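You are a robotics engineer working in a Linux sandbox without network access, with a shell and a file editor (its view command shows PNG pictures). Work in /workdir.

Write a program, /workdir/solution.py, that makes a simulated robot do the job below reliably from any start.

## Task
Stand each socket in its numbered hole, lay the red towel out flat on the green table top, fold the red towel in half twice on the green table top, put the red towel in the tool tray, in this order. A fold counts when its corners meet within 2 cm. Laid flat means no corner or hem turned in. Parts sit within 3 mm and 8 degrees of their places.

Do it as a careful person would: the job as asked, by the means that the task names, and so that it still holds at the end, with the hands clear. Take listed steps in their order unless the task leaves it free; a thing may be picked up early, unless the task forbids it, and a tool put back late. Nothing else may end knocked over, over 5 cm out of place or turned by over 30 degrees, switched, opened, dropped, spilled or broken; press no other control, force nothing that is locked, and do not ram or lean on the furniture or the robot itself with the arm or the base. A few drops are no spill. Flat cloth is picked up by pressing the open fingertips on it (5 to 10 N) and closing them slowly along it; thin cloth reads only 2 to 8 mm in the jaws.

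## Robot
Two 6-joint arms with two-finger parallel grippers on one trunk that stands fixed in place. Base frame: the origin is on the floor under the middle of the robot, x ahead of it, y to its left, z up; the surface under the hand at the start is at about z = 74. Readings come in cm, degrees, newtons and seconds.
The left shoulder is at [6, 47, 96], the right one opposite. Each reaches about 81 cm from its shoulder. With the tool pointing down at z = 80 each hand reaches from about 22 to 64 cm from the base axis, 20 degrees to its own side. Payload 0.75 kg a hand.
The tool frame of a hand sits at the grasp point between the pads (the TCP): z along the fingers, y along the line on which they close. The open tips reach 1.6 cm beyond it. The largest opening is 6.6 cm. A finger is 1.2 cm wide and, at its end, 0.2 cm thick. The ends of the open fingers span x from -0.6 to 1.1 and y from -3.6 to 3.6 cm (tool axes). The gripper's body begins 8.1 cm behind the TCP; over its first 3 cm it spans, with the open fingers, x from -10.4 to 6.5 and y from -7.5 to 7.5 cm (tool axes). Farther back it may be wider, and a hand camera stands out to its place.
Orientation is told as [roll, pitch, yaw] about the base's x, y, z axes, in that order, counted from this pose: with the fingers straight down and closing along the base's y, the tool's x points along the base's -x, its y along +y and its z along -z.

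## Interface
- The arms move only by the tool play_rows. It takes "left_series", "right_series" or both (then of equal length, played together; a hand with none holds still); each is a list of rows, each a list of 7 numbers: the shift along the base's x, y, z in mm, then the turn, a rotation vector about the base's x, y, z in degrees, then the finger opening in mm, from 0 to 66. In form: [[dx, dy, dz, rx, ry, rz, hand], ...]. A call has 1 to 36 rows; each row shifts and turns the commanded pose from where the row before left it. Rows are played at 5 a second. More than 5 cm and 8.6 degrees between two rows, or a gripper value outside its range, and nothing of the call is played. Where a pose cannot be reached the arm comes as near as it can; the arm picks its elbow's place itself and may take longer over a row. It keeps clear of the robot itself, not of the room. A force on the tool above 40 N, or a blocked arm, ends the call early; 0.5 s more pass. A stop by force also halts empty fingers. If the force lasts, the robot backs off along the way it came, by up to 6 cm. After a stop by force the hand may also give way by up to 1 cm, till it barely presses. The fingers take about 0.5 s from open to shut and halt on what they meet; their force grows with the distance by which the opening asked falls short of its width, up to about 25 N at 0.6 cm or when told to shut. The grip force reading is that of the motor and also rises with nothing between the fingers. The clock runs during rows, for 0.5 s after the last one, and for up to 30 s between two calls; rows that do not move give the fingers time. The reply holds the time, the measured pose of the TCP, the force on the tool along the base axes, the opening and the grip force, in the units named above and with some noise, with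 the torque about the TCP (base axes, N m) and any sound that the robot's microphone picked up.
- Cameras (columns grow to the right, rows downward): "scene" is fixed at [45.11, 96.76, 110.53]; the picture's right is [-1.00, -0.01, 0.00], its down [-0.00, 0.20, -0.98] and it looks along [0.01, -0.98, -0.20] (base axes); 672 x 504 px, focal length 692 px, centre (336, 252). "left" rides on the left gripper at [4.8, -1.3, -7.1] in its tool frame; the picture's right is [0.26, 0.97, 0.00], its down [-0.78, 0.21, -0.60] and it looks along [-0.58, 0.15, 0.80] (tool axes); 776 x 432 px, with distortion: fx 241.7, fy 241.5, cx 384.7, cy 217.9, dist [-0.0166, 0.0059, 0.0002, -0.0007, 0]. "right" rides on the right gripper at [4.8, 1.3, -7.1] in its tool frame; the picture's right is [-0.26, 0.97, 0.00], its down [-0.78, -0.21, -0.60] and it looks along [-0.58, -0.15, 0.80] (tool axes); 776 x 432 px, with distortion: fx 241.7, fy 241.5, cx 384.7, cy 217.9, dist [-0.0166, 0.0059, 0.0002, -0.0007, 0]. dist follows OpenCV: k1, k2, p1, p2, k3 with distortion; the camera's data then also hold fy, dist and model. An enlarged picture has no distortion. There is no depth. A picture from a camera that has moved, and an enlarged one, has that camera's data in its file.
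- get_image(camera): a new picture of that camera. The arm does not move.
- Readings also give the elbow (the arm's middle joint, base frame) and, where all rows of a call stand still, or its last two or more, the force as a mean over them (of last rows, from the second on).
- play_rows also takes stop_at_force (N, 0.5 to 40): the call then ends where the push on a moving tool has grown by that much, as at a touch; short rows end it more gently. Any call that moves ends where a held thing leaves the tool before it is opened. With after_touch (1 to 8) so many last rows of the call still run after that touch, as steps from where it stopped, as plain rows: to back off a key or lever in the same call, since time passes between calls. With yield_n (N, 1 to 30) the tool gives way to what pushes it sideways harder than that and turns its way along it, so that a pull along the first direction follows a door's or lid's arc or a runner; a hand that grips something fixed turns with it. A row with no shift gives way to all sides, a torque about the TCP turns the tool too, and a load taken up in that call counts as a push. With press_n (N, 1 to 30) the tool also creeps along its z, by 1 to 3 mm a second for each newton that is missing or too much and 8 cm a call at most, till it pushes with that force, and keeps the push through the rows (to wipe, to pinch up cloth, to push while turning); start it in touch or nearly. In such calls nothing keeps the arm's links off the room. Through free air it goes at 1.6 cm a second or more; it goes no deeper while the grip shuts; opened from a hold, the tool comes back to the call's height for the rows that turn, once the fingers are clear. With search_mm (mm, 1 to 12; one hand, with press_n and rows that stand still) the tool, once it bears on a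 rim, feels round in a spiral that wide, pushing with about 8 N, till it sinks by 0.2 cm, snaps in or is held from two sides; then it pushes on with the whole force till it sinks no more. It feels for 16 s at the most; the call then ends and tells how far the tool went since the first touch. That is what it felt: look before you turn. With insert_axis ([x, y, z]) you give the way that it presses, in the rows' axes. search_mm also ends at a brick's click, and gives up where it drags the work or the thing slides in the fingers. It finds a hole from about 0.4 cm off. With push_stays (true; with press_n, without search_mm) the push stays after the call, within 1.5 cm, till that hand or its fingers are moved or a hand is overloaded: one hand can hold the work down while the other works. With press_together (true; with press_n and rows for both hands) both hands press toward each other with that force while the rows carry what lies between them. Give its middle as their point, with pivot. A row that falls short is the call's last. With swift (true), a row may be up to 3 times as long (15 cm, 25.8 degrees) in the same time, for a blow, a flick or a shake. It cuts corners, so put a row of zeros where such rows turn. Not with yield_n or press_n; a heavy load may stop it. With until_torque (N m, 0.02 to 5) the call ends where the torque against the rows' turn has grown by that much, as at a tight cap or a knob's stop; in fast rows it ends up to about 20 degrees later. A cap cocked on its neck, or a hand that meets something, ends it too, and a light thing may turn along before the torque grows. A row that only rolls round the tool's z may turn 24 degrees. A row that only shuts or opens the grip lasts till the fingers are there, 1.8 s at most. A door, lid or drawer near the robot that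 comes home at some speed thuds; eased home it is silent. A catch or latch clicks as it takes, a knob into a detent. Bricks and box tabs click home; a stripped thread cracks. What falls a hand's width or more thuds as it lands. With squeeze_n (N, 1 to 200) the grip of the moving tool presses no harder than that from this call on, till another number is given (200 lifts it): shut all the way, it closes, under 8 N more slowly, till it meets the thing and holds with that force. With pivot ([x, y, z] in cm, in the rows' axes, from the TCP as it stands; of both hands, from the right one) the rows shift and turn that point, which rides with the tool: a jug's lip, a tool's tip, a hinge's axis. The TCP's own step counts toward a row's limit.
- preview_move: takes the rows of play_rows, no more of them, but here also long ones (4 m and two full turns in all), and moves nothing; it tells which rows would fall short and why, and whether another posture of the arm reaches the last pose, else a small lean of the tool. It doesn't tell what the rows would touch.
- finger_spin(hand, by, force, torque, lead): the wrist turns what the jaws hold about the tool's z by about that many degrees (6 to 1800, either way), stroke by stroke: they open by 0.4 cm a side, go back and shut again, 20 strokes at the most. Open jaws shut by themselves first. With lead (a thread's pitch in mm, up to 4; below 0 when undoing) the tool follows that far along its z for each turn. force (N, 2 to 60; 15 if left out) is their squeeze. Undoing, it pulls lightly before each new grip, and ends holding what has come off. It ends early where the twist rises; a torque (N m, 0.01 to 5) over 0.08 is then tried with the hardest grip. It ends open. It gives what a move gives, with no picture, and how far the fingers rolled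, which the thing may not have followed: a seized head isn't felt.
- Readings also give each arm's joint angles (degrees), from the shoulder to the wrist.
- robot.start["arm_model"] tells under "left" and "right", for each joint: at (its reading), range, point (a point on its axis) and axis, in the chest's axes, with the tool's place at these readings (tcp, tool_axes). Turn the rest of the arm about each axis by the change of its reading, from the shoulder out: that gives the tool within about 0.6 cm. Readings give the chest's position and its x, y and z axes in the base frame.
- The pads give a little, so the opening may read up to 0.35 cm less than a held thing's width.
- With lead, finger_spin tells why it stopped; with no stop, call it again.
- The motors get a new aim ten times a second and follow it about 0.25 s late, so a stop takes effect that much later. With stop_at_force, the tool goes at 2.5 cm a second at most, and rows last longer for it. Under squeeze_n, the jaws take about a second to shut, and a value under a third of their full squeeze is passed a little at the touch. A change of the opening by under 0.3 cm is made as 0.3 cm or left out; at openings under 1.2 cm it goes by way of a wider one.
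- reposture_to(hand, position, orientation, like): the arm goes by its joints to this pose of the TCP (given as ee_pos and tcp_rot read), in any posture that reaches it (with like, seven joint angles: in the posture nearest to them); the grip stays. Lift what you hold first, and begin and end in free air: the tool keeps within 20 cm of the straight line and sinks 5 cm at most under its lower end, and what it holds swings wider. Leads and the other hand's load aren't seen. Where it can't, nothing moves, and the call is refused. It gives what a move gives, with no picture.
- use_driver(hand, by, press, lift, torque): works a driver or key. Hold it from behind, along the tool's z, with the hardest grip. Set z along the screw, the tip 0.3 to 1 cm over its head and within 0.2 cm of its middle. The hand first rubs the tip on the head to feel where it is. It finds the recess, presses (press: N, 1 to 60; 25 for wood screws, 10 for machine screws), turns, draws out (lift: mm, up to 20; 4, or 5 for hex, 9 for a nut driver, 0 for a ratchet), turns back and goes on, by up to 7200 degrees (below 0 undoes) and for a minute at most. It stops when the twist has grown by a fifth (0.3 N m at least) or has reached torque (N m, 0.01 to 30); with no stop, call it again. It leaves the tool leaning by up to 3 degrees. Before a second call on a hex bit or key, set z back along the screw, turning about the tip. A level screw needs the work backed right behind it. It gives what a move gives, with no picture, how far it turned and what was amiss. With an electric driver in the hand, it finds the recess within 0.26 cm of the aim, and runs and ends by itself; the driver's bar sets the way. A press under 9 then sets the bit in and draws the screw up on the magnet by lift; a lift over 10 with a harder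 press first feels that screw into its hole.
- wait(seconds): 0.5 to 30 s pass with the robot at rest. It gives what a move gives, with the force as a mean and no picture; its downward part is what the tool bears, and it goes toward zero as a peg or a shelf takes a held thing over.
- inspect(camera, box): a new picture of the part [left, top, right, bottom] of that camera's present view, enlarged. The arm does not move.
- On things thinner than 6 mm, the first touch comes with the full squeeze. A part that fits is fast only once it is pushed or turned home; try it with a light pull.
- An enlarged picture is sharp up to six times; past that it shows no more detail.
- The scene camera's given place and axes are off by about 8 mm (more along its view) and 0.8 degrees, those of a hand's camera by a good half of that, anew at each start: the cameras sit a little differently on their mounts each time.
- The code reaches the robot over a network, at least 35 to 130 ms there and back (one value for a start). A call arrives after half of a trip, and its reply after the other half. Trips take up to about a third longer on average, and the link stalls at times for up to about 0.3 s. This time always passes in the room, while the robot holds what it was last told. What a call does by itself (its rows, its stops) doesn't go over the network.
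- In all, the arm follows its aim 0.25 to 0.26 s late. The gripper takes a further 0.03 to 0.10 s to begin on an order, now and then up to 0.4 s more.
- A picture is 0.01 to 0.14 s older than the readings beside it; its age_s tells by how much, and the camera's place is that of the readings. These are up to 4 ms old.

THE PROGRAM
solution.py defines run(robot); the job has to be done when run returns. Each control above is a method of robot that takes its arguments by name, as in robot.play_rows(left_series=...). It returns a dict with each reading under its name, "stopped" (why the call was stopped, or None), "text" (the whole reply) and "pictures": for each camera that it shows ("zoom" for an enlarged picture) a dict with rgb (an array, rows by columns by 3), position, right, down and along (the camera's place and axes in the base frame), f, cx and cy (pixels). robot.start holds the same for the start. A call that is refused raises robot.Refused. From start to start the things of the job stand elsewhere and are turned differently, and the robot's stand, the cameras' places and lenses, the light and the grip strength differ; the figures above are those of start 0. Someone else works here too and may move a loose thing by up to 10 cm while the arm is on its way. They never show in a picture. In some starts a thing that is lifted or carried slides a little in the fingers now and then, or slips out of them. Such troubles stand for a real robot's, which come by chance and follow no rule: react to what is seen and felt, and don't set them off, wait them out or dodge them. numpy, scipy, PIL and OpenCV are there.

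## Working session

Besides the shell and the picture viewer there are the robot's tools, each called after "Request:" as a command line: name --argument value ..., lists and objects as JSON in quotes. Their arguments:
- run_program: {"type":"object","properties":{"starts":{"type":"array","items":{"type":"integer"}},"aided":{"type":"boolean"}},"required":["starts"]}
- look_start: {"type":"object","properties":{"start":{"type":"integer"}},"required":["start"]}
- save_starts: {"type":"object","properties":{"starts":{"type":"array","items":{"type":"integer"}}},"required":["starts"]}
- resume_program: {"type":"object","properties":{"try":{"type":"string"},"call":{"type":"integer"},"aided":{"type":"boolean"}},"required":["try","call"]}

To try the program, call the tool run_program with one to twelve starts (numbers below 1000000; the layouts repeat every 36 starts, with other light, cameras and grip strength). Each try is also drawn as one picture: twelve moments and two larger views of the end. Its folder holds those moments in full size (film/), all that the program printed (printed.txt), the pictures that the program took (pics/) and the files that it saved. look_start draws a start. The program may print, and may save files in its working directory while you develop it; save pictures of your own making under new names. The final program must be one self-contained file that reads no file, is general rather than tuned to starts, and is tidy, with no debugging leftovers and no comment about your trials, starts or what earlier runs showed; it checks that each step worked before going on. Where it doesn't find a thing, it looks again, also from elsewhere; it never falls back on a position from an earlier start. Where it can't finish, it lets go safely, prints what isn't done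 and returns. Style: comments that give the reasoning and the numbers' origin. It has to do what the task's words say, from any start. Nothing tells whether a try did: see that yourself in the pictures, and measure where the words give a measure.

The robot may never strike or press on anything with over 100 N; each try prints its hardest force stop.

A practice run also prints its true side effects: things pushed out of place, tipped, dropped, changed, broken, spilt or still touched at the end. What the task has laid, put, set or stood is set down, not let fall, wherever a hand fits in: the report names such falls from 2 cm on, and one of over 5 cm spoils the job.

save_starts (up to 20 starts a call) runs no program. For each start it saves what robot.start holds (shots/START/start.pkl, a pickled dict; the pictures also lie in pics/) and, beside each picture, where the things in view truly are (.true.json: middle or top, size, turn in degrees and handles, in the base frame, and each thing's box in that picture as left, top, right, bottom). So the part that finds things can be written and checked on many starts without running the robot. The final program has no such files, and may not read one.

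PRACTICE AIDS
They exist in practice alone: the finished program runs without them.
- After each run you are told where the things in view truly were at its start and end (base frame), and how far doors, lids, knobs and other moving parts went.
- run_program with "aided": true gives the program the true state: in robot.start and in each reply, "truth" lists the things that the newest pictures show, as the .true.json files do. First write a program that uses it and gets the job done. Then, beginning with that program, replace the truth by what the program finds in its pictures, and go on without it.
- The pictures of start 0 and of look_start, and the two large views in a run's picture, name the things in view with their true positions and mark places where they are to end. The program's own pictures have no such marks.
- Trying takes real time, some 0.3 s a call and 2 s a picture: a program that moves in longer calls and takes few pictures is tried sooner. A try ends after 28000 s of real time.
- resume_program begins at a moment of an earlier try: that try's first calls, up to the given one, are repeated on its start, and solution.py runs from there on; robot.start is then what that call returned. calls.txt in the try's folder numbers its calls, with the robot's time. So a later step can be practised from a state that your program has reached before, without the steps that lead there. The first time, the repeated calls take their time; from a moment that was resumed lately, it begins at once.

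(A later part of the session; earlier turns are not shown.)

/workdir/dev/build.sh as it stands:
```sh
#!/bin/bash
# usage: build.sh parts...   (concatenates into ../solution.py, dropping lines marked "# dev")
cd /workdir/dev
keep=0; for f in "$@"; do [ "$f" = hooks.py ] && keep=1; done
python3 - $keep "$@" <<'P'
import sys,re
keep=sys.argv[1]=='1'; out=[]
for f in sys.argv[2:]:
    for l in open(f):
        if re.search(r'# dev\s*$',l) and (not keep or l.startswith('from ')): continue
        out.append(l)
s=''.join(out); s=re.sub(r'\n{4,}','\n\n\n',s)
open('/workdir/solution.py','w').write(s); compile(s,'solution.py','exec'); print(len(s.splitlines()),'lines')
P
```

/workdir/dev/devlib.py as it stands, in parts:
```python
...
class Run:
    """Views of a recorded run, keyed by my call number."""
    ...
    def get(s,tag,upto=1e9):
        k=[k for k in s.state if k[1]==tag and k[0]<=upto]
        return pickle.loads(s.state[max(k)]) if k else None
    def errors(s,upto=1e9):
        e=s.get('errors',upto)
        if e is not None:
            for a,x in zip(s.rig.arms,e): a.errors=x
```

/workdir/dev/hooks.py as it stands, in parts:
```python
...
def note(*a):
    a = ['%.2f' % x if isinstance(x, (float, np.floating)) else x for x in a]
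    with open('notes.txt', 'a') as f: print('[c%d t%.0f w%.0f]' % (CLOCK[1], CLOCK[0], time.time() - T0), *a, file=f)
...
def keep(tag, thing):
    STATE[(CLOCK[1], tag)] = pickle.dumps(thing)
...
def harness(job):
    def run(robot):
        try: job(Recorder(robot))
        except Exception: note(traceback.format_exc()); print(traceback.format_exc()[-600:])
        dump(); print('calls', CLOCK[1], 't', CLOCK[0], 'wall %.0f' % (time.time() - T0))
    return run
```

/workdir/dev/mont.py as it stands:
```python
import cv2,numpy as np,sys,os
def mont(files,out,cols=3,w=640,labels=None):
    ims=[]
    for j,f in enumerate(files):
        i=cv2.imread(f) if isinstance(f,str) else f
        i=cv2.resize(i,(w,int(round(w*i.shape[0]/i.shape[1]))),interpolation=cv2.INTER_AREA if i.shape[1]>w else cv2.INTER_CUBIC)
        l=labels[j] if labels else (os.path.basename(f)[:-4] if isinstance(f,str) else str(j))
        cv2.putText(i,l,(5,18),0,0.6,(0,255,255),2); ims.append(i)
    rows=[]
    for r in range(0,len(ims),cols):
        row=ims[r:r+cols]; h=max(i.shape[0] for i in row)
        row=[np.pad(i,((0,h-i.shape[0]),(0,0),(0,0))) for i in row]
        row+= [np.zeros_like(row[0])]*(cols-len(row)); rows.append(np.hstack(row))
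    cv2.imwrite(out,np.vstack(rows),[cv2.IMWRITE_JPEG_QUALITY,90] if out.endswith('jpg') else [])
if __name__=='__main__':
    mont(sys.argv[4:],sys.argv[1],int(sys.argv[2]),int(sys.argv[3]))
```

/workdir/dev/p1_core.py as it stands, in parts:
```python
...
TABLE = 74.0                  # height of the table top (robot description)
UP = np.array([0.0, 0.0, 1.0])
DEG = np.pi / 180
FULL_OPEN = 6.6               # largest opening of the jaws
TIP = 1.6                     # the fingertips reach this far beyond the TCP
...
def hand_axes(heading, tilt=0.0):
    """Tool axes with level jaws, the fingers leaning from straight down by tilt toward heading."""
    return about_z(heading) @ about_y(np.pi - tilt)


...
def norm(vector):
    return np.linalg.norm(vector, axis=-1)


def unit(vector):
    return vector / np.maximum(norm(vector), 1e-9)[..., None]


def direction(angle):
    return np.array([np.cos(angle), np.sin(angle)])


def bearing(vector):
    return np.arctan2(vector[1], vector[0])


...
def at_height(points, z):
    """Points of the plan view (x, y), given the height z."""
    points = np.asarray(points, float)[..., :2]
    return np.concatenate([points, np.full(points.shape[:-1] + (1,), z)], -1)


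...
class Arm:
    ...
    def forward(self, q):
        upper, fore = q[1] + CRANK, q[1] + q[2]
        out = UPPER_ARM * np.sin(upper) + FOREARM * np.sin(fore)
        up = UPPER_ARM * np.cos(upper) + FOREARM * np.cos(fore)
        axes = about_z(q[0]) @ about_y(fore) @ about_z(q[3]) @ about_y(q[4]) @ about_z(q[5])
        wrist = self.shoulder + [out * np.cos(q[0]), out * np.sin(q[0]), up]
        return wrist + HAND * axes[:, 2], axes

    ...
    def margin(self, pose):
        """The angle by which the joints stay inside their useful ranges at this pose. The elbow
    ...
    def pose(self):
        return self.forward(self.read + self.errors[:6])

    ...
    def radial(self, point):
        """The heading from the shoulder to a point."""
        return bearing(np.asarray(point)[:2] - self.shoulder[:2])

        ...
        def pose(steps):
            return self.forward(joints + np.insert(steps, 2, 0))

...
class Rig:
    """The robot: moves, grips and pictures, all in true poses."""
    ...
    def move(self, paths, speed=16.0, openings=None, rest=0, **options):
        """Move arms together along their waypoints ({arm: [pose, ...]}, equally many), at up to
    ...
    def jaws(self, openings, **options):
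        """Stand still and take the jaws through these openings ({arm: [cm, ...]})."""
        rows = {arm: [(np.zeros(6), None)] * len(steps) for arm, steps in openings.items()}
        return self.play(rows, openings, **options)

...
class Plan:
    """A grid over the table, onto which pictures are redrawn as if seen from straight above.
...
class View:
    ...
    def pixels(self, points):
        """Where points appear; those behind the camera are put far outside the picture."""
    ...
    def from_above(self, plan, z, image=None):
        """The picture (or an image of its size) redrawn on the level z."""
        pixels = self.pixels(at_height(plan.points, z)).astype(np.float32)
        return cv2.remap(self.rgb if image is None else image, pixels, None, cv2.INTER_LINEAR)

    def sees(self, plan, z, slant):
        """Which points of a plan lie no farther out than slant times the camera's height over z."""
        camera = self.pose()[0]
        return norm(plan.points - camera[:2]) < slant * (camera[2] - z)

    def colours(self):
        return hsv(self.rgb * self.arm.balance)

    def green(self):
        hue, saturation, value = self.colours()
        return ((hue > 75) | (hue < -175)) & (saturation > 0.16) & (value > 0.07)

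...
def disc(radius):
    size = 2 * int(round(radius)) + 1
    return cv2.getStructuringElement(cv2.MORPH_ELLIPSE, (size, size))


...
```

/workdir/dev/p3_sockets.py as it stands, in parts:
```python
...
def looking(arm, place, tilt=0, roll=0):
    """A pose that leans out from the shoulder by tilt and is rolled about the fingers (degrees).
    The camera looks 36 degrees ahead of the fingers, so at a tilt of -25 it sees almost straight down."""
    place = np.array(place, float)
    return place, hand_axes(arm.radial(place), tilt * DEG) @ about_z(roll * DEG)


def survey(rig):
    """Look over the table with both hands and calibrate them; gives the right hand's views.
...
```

View /workdir/v/a.jpg

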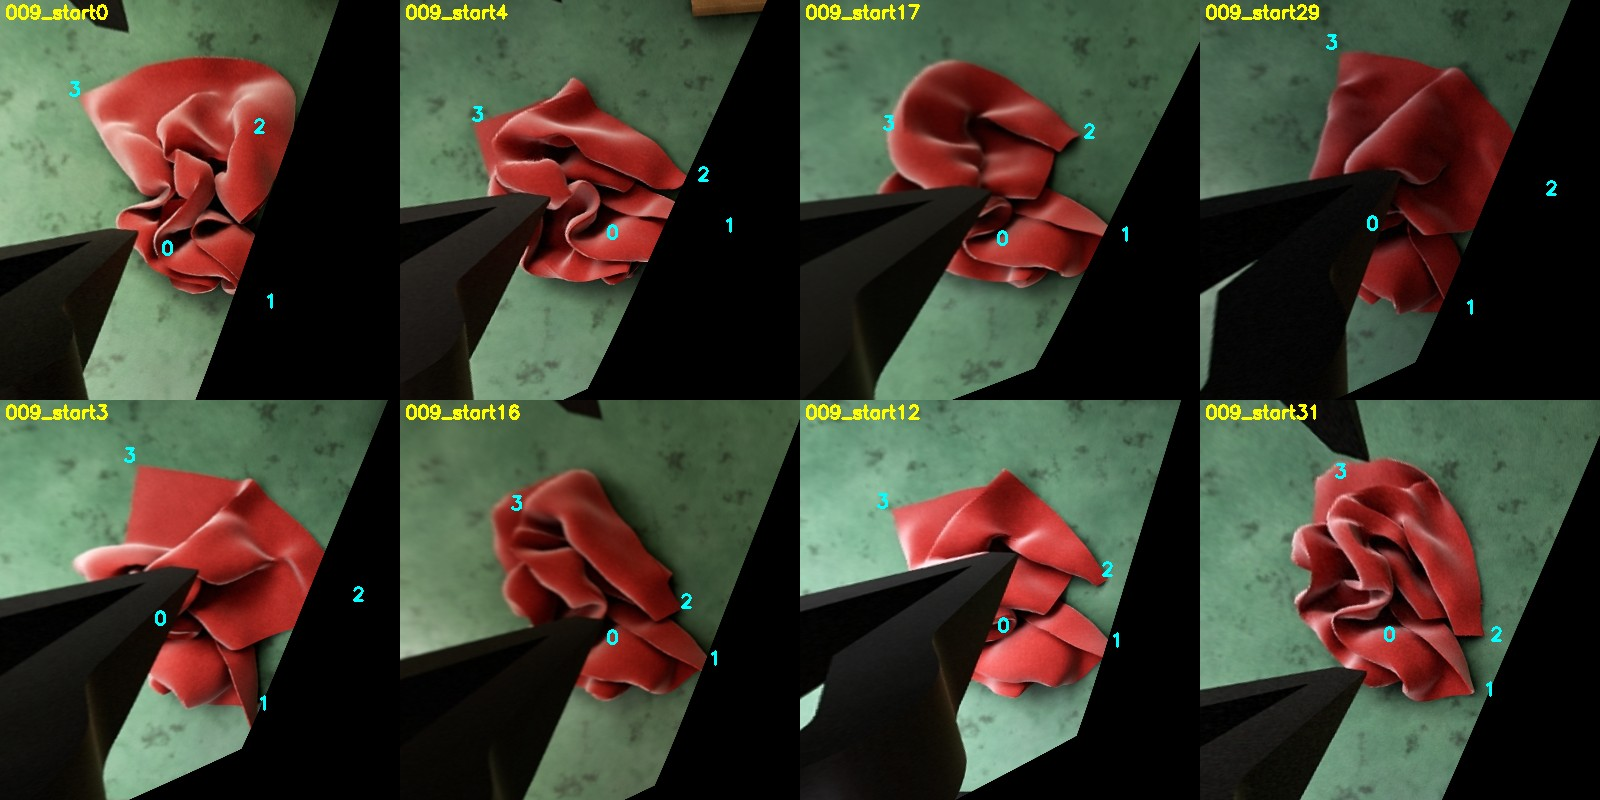

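View /workdir/v/b.jpg

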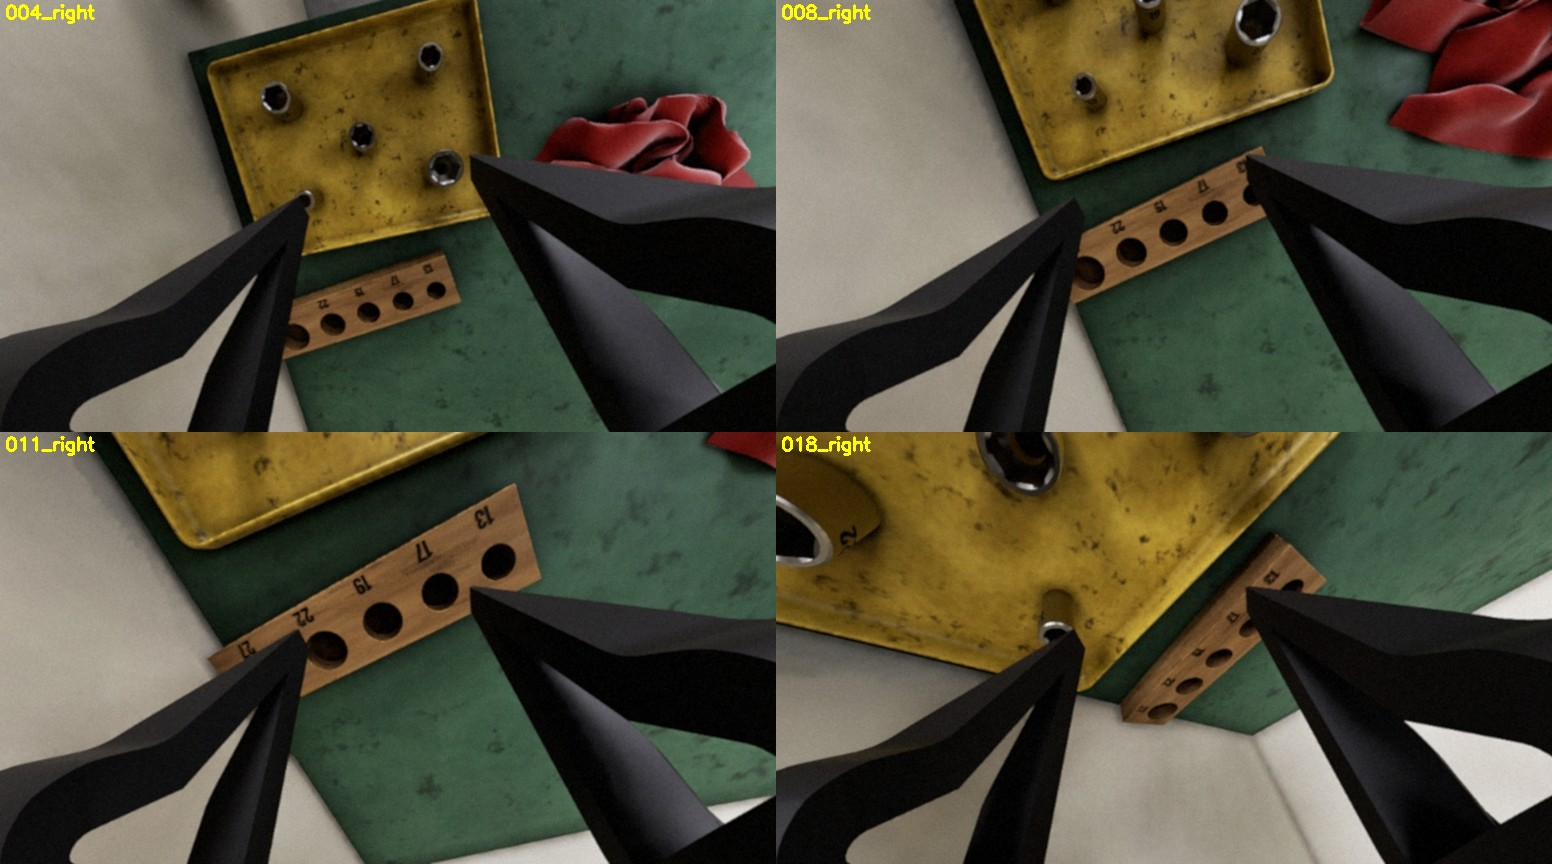

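```bash
cd /workdir/dev; ls ../runs/004_start4/pics/*.png ../runs/005_start4/pics/*.png | xargs -n1 basename | tr '\n' ' '; cat ../runs/005_start4/printed.txt | cut -c1-240 | head -24; python3 -c "
from mont import mont
import glob
mont(sorted(glob.glob('/workdir/runs/005_start4/pics/*.png'))[3:],'/workdir/v/b.jpg',3,520)
"
```

```text
000_left.png 000_right.png 000_scene.png 007_right.png 009_right.png 011_right.png 014_right.png 016_right.png 018_right.png 021_right.png 023_right.png 025_right.png 028_right.png 030_zoom.png 032_right.png 035_right.png 039_left.png 041_left.png 000_left.png 000_right.png 000_scene.png 008_right.png 010_right.png 012_scene.png 013_zoom.png 015_left.png 021_scene.png 024_scene.png 026_right.png     start 0.0 ([[46.1, -19.2, 74.1], [46.7, -30.9, 77.6], [51.9, -28.3, 74.7], [57.9, -5.7, 74.1]], 0.28, 80.4)
above right t 8.0 wall 12.9 cmd [56.04 -8.77 75.85] [ -2.8 -20.9  39.7] pos [55.92, -8.79, 75.88] [-2.3, -21.2, 39.4] F [1.8, 1.4, 1.9] op 4.51 0.1 q [38.0, 57.3, 0.0, 57.7, -2.6, 43.8, 0.5] None
pressed right t 10.3 wall 22.3 cmd [56.04 -8.77 75.85] [ -2.8 -20.9  39.7] pos [56.15, -8.6, 75.66] [-2.7, -22.0, 39.9] F [-8.3, -5.5, 8.9] op 4.49 0.1 q [38.1, 57.7, 0.0, 57.6, -3.0, 42.6, 0.5] None
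t: 10.3
left_ee_pos: [30.21, 24.82, 100.26]
left_tcp_rot: [-1.1, 0.9, -30.0]
left_wrist_force: [3.0, -2.7, -0.4]
left_mean force: [3.13, -3.11, 0.03]
left_wrist_torque: [0.01, -0.02, 0.01]
left_openin
shut right t 21.9 wall 75.5 cmd [56.04 -8.77 75.85] [ -2.8 -20.9  39.7] pos [56.27, -8.65, 75.64] [-2.7, -22.1, 39.6] F [-3.3, -3.2, 8.8] op 0.24 33.2 q [38.0, 57.8, 0.0, 57.5, -3.0, 42.6, 0.7] None
    shut 21.9 ([[46.1, -19.1, 74.1], [46.7, -30.9, 77.6], [54.1, -28.0, 74.1], [57.5, -6.1, 74.9]], 0.29, 79.4)
lift right t 23.5 wall 85.0 cmd [56.04 -8.77 81.85] [ -2.8 -20.9  39.7] pos [55.31, -9.35, 78.08] [-2.7, -18.7, 39.4] F [6.6, 4.9, -3.7] op 0.24 33.1 q [38.1, 54.7, 0.0, 58.0, -3.1, 48.7, 0.8] None
    lift 23.5 ([[46.1, -19.1, 74.1], [46.7, -30.9, 77.6], [53.8, -28.1, 74.1], [56.1, -6.7, 76.9]], 0.27, 80.1)
hang right t 26.4 wall 100.4 cmd [ 48.25  -5.1  117.2 ] [ -2.8 -20.9  39.7] pos [50.45, -5.97, 106.23] [-2.6, -21.5, 39.4] F [0.2, -1.1, -0.5] op 0.24 32.3 q [44.2, 49.4, 0.0, 13.3, -4.4, 96.2, 3.9] None
    hang 26.4 ([[47.5, -3.0, 74.5], [52.2, -23.1, 74.2], [56.2, 5.3, 84.3], [51.0, -2.4, 105.8]], 0.24, 107.6)
    hang 29.1 ([[47.6, -5.9, 74.2], [52.2, -23.1, 74.2], [57.1, -1.6, 81.8], [50.9, -2.5, 104.8]], 0.22, 106.6)
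    low 32.8 ([[47.8, -5.1, 74.1], [52.1, -23.2, 74.2], [58.8, 0.4, 77.7], [51.8, -0.9, 100.5]], 0.23, 102.3)
    laid 37.8 ([[46.7, -8.9, 74.1], [48.6, -28.2, 74.2], [53.0, -12.6, 75.0], [42.8, -28.8, 76.2]], 0.26, 78.0)
    rel 42.0 ([[46.7, -8.8, 74.1], [48.6, -28.2, 74.2], [52.9, -12.4, 75.3], [42.1, -37.6, 76.8]], 0.28, 78.2)
```

View /workdir/v/b.jpg

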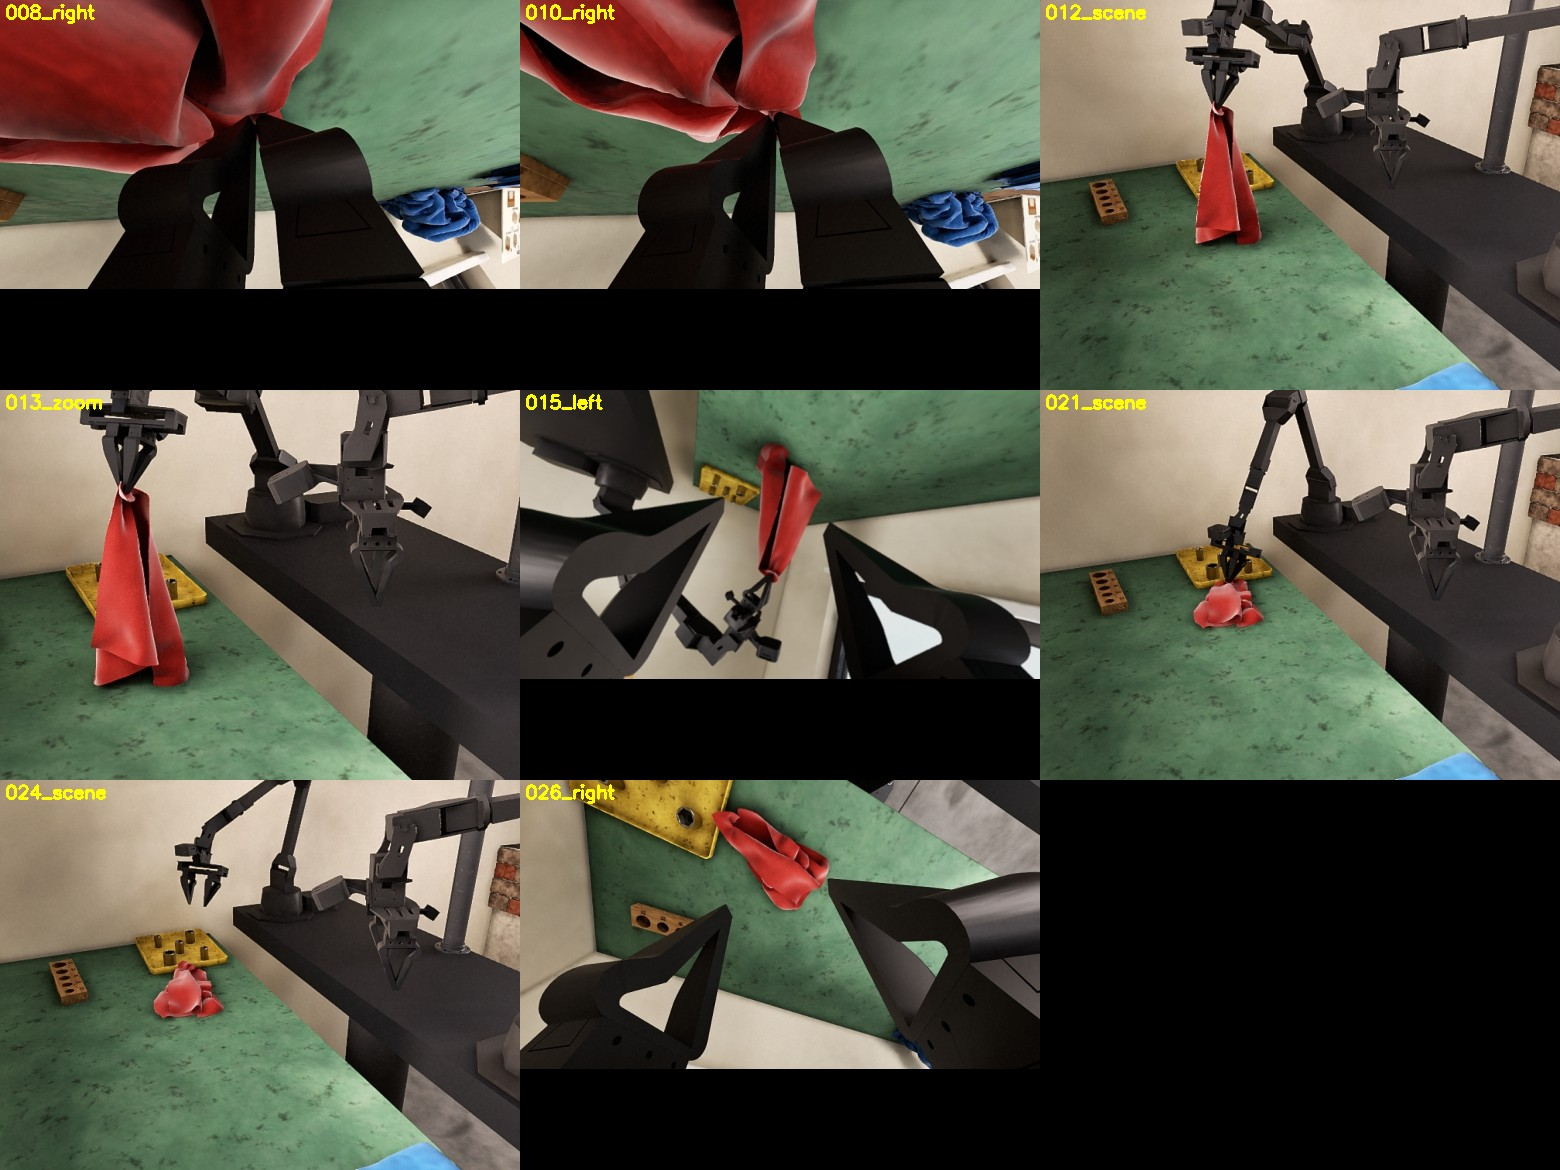

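```bash
cd /workdir/dev; cat > t_mask.py <<'E'
from devlib import *
from mont import mont
from p1_core import *
ims=[]
def fingers(view):
    place,axes=view.arm.forward(view.read+view.arm.errors[:6])
    m=np.zeros(view.rgb.shape[:2],np.uint8)
    for side in(-1,1):
        pts=np.array([[x,side*(view.opening/2+y),z] for x,y,z in ((-0.8,-0.25,1.9),(0.9,-0.25,1.9),(0.9,0.6,1.9),(-0.8,0.6,1.9),(-1.6,-0.3,-6),(1.7,-0.3,-6),(1.7,4.5,-6),(-1.6,4.5,-6))])
        px=view.pixels(place+pts@axes.T)
        cv2.fillConvexPoly(m,cv2.convexHull(px.astype(np.int32)),1)
    return m
for n in ['009_start0','009_start4']:
    r=Run(n); cs=sorted(r.V)[:12]
    for c in cs[:2]:
        v=r.V[c]; im=(255*(v.rgb[:,:,::-1]/255.)**0.6).astype(np.uint8).copy()
        cv2.drawContours(im,cv2.findContours(fingers(v),0,1)[0],-1,(255,255,0),1)
        ims.append(im)
mont(ims,'/workdir/v/a.jpg',2,776)
E
python3 t_mask.py
```

```text
(no output)
```

View /workdir/v/a.jpg

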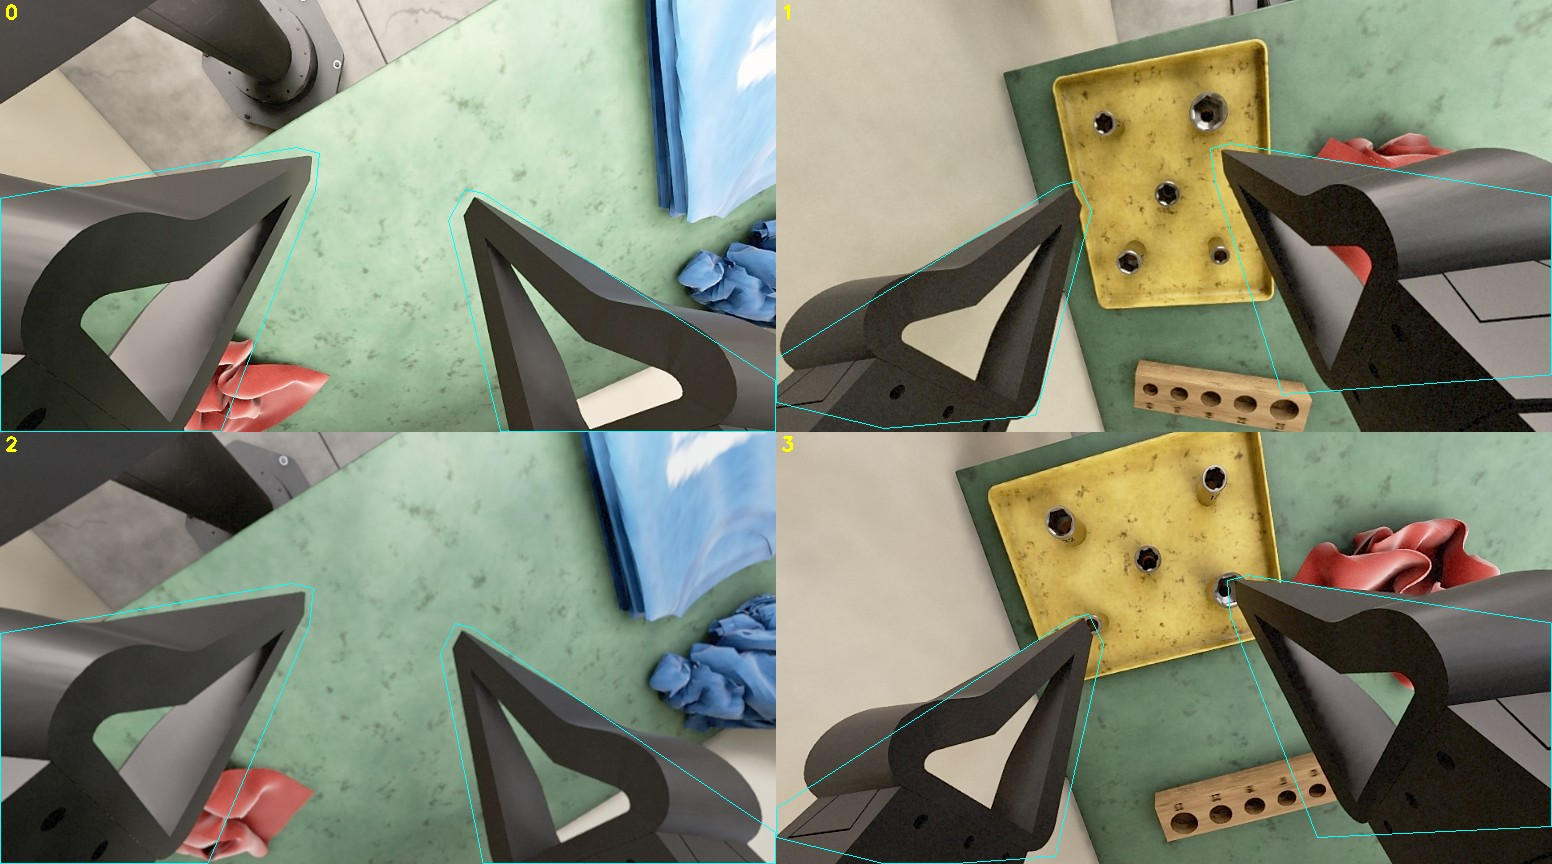

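```bash
cd /workdir/dev
cat > p4_towel.py <<'E'
from p3_sockets import *  # dev


# ---------------------------------------------------------------------------- seeing the towel

CLOTH = TABLE + 0.15        # the top of one flat layer
# Points round one finger, from its inner face outward, with 3 mm to spare (tool axes).
FINGER = np.array([[-0.8, -0.25, 1.9], [1.0, -0.25, 1.9], [1.0, 0.7, 1.9], [-0.8, 0.7, 1.9], [2.2, 3.5, -2.5],
                   [-2.5, -0.3, -8.0], [2.0, -0.3, -8.0], [3.2, 5.0, -6.0], [-2.5, 5.0, -8.0]])


def unhidden(view):
    """The pixels of a view that its own fingers leave free."""
    place, axes = view.arm.forward(view.read + view.arm.errors[:6])
    free = np.ones(view.rgb.shape[:2], np.uint8)
    for side in (-1, 1):
        points = (FINGER + [0, view.opening / 2, 0]) * [1, side, 1]
        cv2.fillConvexPoly(free, cv2.convexHull(view.pixels(place + points @ axes.T).astype(np.int32)), 0)
    return free > 0


class Outline:
    """The towel as it lies, from several views: it covers what no view shows bare."""

    def __init__(self, views):
        self.views = views
        self.plan = plan = Plan((20, -62), (90, 40), 0.15)
        red, bare = [], []
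        for view in views:
            free, (hue, saturation, value) = unhidden(view), view.colours()
            seen = view.sees(plan, TABLE, 1.6)
            other = view.green() | ((hue > 24) & (saturation > 0.4) & (value > 0.15))
            red.append((view.from_above(plan, CLOTH, np.float32(view.red() & free)) > 0.5) & seen)
            bare.append((view.from_above(plan, CLOTH, np.float32(other & free)) > 0.5) & seen)
        self.red, self.bare = np.sum(red, 0), np.sum(bare, 0)
        cloth = cv2.morphologyEx(np.uint8((self.red > 0) & (self.bare == 0)), cv2.MORPH_CLOSE, disc(2))
        contour = max(cv2.findContours(cloth, cv2.RETR_EXTERNAL, cv2.CHAIN_APPROX_NONE)[0], key=cv2.contourArea)
        self.area = cv2.contourArea(contour) * plan.cell ** 2
        self.mask = cv2.drawContours(np.zeros_like(cloth), [contour], -1, 1, -1)
        line = plan.place(contour[:, 0, ::-1])
        line = ndimage.gaussian_filter1d(line, 1.0, axis=0, mode="wrap")
        line = np.r_[line, line[:1]]
        length = np.r_[0, np.cumsum(norm(np.diff(line, axis=0)))]
        at = np.arange(0, length[-1], 0.25)
        self.line = np.stack([np.interp(at, length, each) for each in line.T], -1)
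        self.middle = plan.points[self.mask > 0].mean(0)

    def bends(self, span):
        """At each point of the outline, the inner angle between chords of this length, and the way in."""
        steps = int(span / 0.25)
        ahead, behind = (unit(np.roll(self.line, k, 0) - self.line) for k in (-steps, steps))
        angle = (bearing(behind.T) - bearing(ahead.T)) % (2 * np.pi)
        return angle, direction(bearing(ahead.T) + angle / 2).T

    def tips(self):
        """The points that stick out, each as (place, way in, inner angle)."""
        angle, inward = self.bends(3.0)
        sharpest = (angle == ndimage.minimum_filter1d(angle, 17, mode="wrap")) & (angle < 150 * DEG)
        return [(self.line[i], inward[i], angle[i]) for i in np.flatnonzero(sharpest)]


# ---------------------------------------------------------------------------- handling the towel

def reaching(arm, tip, swing=0.0, least=10 * DEG):
    """The pose with the fingertips at tip that leans the least; it leans away from the shoulder,
    or off that line by swing. None where the arm does not reach."""
    for tilt in np.arange(least, 76 * DEG, 2.5 * DEG):
        axes = hand_axes(arm.radial(tip) + swing, tilt)
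        if arm.margin((tip - TIP * axes[:, 2], axes)) > 0:
            return tip - TIP * axes[:, 2], axes
    return None


def lean(pose):
    return np.arccos(-pose[1][2, 2])


def raised(pose, height):
    return pose[0] + height * UP, pose[1]
E
cat > e7.py <<'E'
from p4_towel import *  # dev
from hooks import *  # dev

def tw(tag):
    t = TRUTH.get('red towel')
    note(tag, {k: v for k, v in t.items() if k not in ('name', 'box', 'corners', 'centre')})
    return np.array(t['own_corners'])

def look(rig, first=False):
    views = []
    stops = [(((40, 16, 102), -8, 0), ((40, -16, 102), -8, 0)), (((54, 17, 100), 8, 0), ((54, -17, 100), 8, 0))]
    if first:
        stops = [(((38, 6, 98), 8, -20), ((40, -30, 102), -12, 0)), (((45, 25, 100), 0, 0), ((56, -17, 100), 5, 0))]
    for k, pair in enumerate(stops):
        rig.move({arm: [looking(arm, *stop)] for arm, stop in zip(rig.arms, pair)}, rest=2, openings={a: FULL_OPEN for a in rig.arms})
        views += [rig.look(arm) for arm in rig.arms if not (first and k == 1 and arm is rig.left)]
    o = Outline(views); keep('outline', (o.line, [CLOCK[1]]))
    note('OUTLINE area', o.area, 'middle', o.middle); tw('seen')
    return o

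def pinch(rig, spots, opening=4.5, press=2.0):
    poses = {arm: reaching(arm, at_height(p, TABLE)) for arm, p in spots.items()}
    high = {arm: reaching(arm, at_height(p, TABLE + 8), least=lean(poses[arm])) for arm, p in spots.items()}
    rig.move({arm: [high[arm]] for arm in spots}, openings={arm: opening for arm in spots})
    rig.move({arm: [raised(poses[arm], 2.5)] for arm in spots}, speed=8)
    rig.move({arm: [raised(poses[arm], -press)] for arm in spots}, speed=4, rest=1)
    note('pressed', *[x for arm in spots for x in (arm.name, spots[arm], arm.tip(), int(lean(arm.pose()) / DEG), arm.force)])
    rig.jaws({arm: [3.7, 2.9, 2.1, 1.3, 0.0] for arm in spots})
    note('shut', *[arm.opening for arm in spots]); tw('shut')
    rig.move({arm: [raised(arm.pose(), press + 4)] for arm in spots}, speed=6)
    note('lifted', *[x for arm in spots for x in (arm.tip(), arm.opening)]); tw('lifted')

def carry(rig, ways, speed=12, rest=0):
    ok = rig.move({arm: [reaching(arm, np.array(p, float), least=20 * DEG) for p in way] for arm, way in ways.items()}, speed=speed, rest=rest)
    note('carried', ok, *[x for arm in ways for x in (arm.tip() - ways[arm][-1], arm.opening)])
    return ok

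def pair(rig, x, width, z):
    return {arm: np.array([x, arm.side * width / 2, z]) for arm in rig.arms}

def through(rig, stops, width, **k):
    return carry(rig, {arm: [pair(rig, x, width, z)[arm] for x, z in stops] for arm in rig.arms}, **k)

def release(rig, arms, opening=4.0):
    rig.jaws({arm: [2.0, opening] for arm in arms}); tw('opened')
    rig.move({arm: [raised(arm.pose(), 3)] for arm in arms}, speed=5)
    rig.move({arm: [reaching(arm, arm.tip() + 7 * UP, least=lean(arm.pose()))] for arm in arms}, speed=10); tw('left')

def spread(rig, spots):
    pinch(rig, spots)
    width = max(norm(rig.left.tip() - rig.right.tip()), 16)
    mid = {arm: (arm.tip() + pair(rig, 52, width, 100)[arm]) / 2 for arm in rig.arms}
    carry(rig, {arm: [arm.tip() + 5 * UP, mid[arm], pair(rig, 52, width, 100)[arm]] for arm in rig.arms}); tw('hang')
    slack = 0
    while width < 44:
        before = rig.left.tip()[1] - rig.right.tip()[1]
        rig.move({arm: [(arm.pose()[0] + [0, arm.side * 1.25, 0], arm.pose()[1])] for arm in rig.arms}, speed=4, rest=1)
        width = rig.left.tip()[1] - rig.right.tip()[1]
        slack += 2.5 - (width - before)
        note('wider', width, 'gain', width - before, rig.left.force, rig.right.force, rig.left.opening, rig.right.opening)
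        if width - before < 1.3: break
    lag = 2.5 - (width - before)
    tw('taut'); rig.robot.get_image(camera='scene'); rig.look(rig.left)
    rig.move({arm: [(arm.pose()[0] - [0, arm.side * (lag + 0.8) / 2, 0], arm.pose()[1])] for arm in rig.arms}, speed=4)
    width = rig.left.tip()[1] - rig.right.tip()[1]; note('eased', width)
    through(rig, [(58, 105), (67, 106)], width, rest=2); tw('far'); rig.robot.get_image(camera='scene')
    through(rig, [(62, 101), (52, 90), (44, 82), (35, 77)], width, speed=10); tw('dragged')
    through(rig, [(35, 74.6)], width, speed=4); tw('down')
    release(rig, rig.arms)

def choose(rig, o):
    corners = tw('choose')
    cands = []
    for place, inward, angle in o.tips():
        d = norm(corners[:, :2] - place); i = int(d.argmin())
        cands.append((place, inward, angle, i if d[i] < 2.0 else None))
    note('tips', *[(c[0].round(1).tolist(), int(c[2] / DEG), c[3]) for c in cands])
    best = (-1e9, None)
    for a, b in itertools.permutations(cands, 2):
        spots = {rig.left: a[0] + 2.3 * a[1], rig.right: b[0] + 2.3 * b[1]}
        poses = [reaching(arm, at_height(p, TABLE)) for arm, p in spots.items()]
        if any(p is None or lean(p) > 36 * DEG for p in poses): continue
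        d = spots[rig.left] - spots[rig.right]
        if norm(d) < 14 or d[1] < -0.1 * norm(d): continue
        adjacent = a[3] is not None and b[3] is not None and (a[3] - b[3]) % 2 == 1
        score = 100 * adjacent + 20 * ((a[3] is not None) + (b[3] is not None)) + 0.5 * norm(d) + 5 * d[1] / norm(d) - 0.1 * (abs(a[2] / DEG - 90) + abs(b[2] / DEG - 90))
        if score > best[0]: best = score, spots, a[3], b[3]
    note('CHOSEN', best[0], best[2:])
    return best[1]

def job(robot):
    keep('start', robot.start)
    rig = Rig(robot)
    survey(rig)
    o = look(rig, True)
    for k in range(3):
        spots = choose(rig, o)
        if spots is None:
            tip = min(o.tips(), key=lambda t: norm(t[0] - rig.left.shoulder[:2]))
            p = tip[0] + 2.3 * tip[1]
            pinch(rig, {rig.right: p}); carry(rig, {rig.right: [(*p, 82), (42, 8, 80), (42, 8, 74.6)]}); release(rig, [rig.right])
        else:
            spread(rig, spots)
        o = look(rig)

run = harness(job)
E
python3 - <<'E'
from devlib import *
from p4_towel import *
import p4_towel, p3_sockets,p2_vision
r=Run('009_start4'); cs=sorted(r.V)[:12]
o=Outline([r.V[c] for c in cs])
print(o.area,[(t[0].round(1),t[1].round(1),int(t[2]/DEG)) for t in o.tips()], o.middle)
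rig=r.rig
for stops in ([(((40, 16, 102), -8, 0), ((40, -16, 102), -8, 0)), (((54, 17, 100), 8, 0), ((54, -17, 100), 8, 0))],[(((38, 6, 98), 8, -20), ((40, -30, 102), -12, 0)), (((45, 25, 100), 0, 0), ((56, -17, 100), 5, 0))]):
    for pair in stops: print([round(a.margin(looking(a,*s))/DEG) for a,s in zip(rig.arms,pair)])
for w in (16,26,38):
  print([None if (p:=reaching(rig.left,np.array([x,w/2,z]),least=20*DEG)) is None else round(lean(p)/DEG) for x,z in [(52,100),(58,105),(67,106),(62,101),(52,90),(44,82),(35,77)]])
E
```

```text
302.88374999999996 [(array([ 42.2, -26. ]), array([1. , 0.2]), 123), (array([ 46.1, -29.8]), array([-0.1,  1. ]), 90), (array([ 52.2, -27. ]), array([-0.,  1.]), 94), (array([ 62. , -16.1]), array([-1. ,  0.3]), 102), (array([57.6, -5.1]), array([-0.4, -0.9]), 99), (array([ 44.5, -11. ]), array([ 0.4, -0.9]), 110), (array([ 42.5, -14.5]), array([ 1. , -0.3]), 146), (array([ 41.9, -20.3]), array([1. , 0.1]), 142)] [ 51.18868235 -17.08918267]
[25, 22]
[12, 12]
[39, 26]
[42, -16]
[20, 33, 52, 38, 20, 20, 20]
[20, 28, 48, 30, 20, 20, None]
[20, 20, 40, 23, 20, 20, None]
```

```bash
cd /workdir/dev; python3 - <<'E'
s=open('p4_towel.py').read()
a=s.index('def reaching'); b=s.index('def lean')
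s=s[:a]+'''def reaching(arm, tip, tilt=10 * DEG, swing=0.0):
    """The pose with the fingertips at tip, leaning as nearly by tilt as the arm allows. It leans
    away from the shoulder, or off that line by swing. None where the arm does not reach."""
    for each in sorted(np.arange(-20, 76, 2.5) * DEG, key=lambda each: abs(each - tilt)):
        axes = hand_axes(arm.radial(tip) + swing, each)
        if arm.margin((tip - TIP * axes[:, 2], axes)) > 0:
            return tip - TIP * axes[:, 2], axes
    return None


'''+s[b:]
open('p4_towel.py','w').write(s)
s=open('e7.py').read().replace('least=','tilt=').replace('((56, -17, 100), 5, 0)','((54, -17, 100), 8, 0)')
open('e7.py','w').write(s)
E
./build.sh p1_core.py p2_vision.py p3_sockets.py p4_towel.py hooks.py e7.py
```

```text
1465 lines
```

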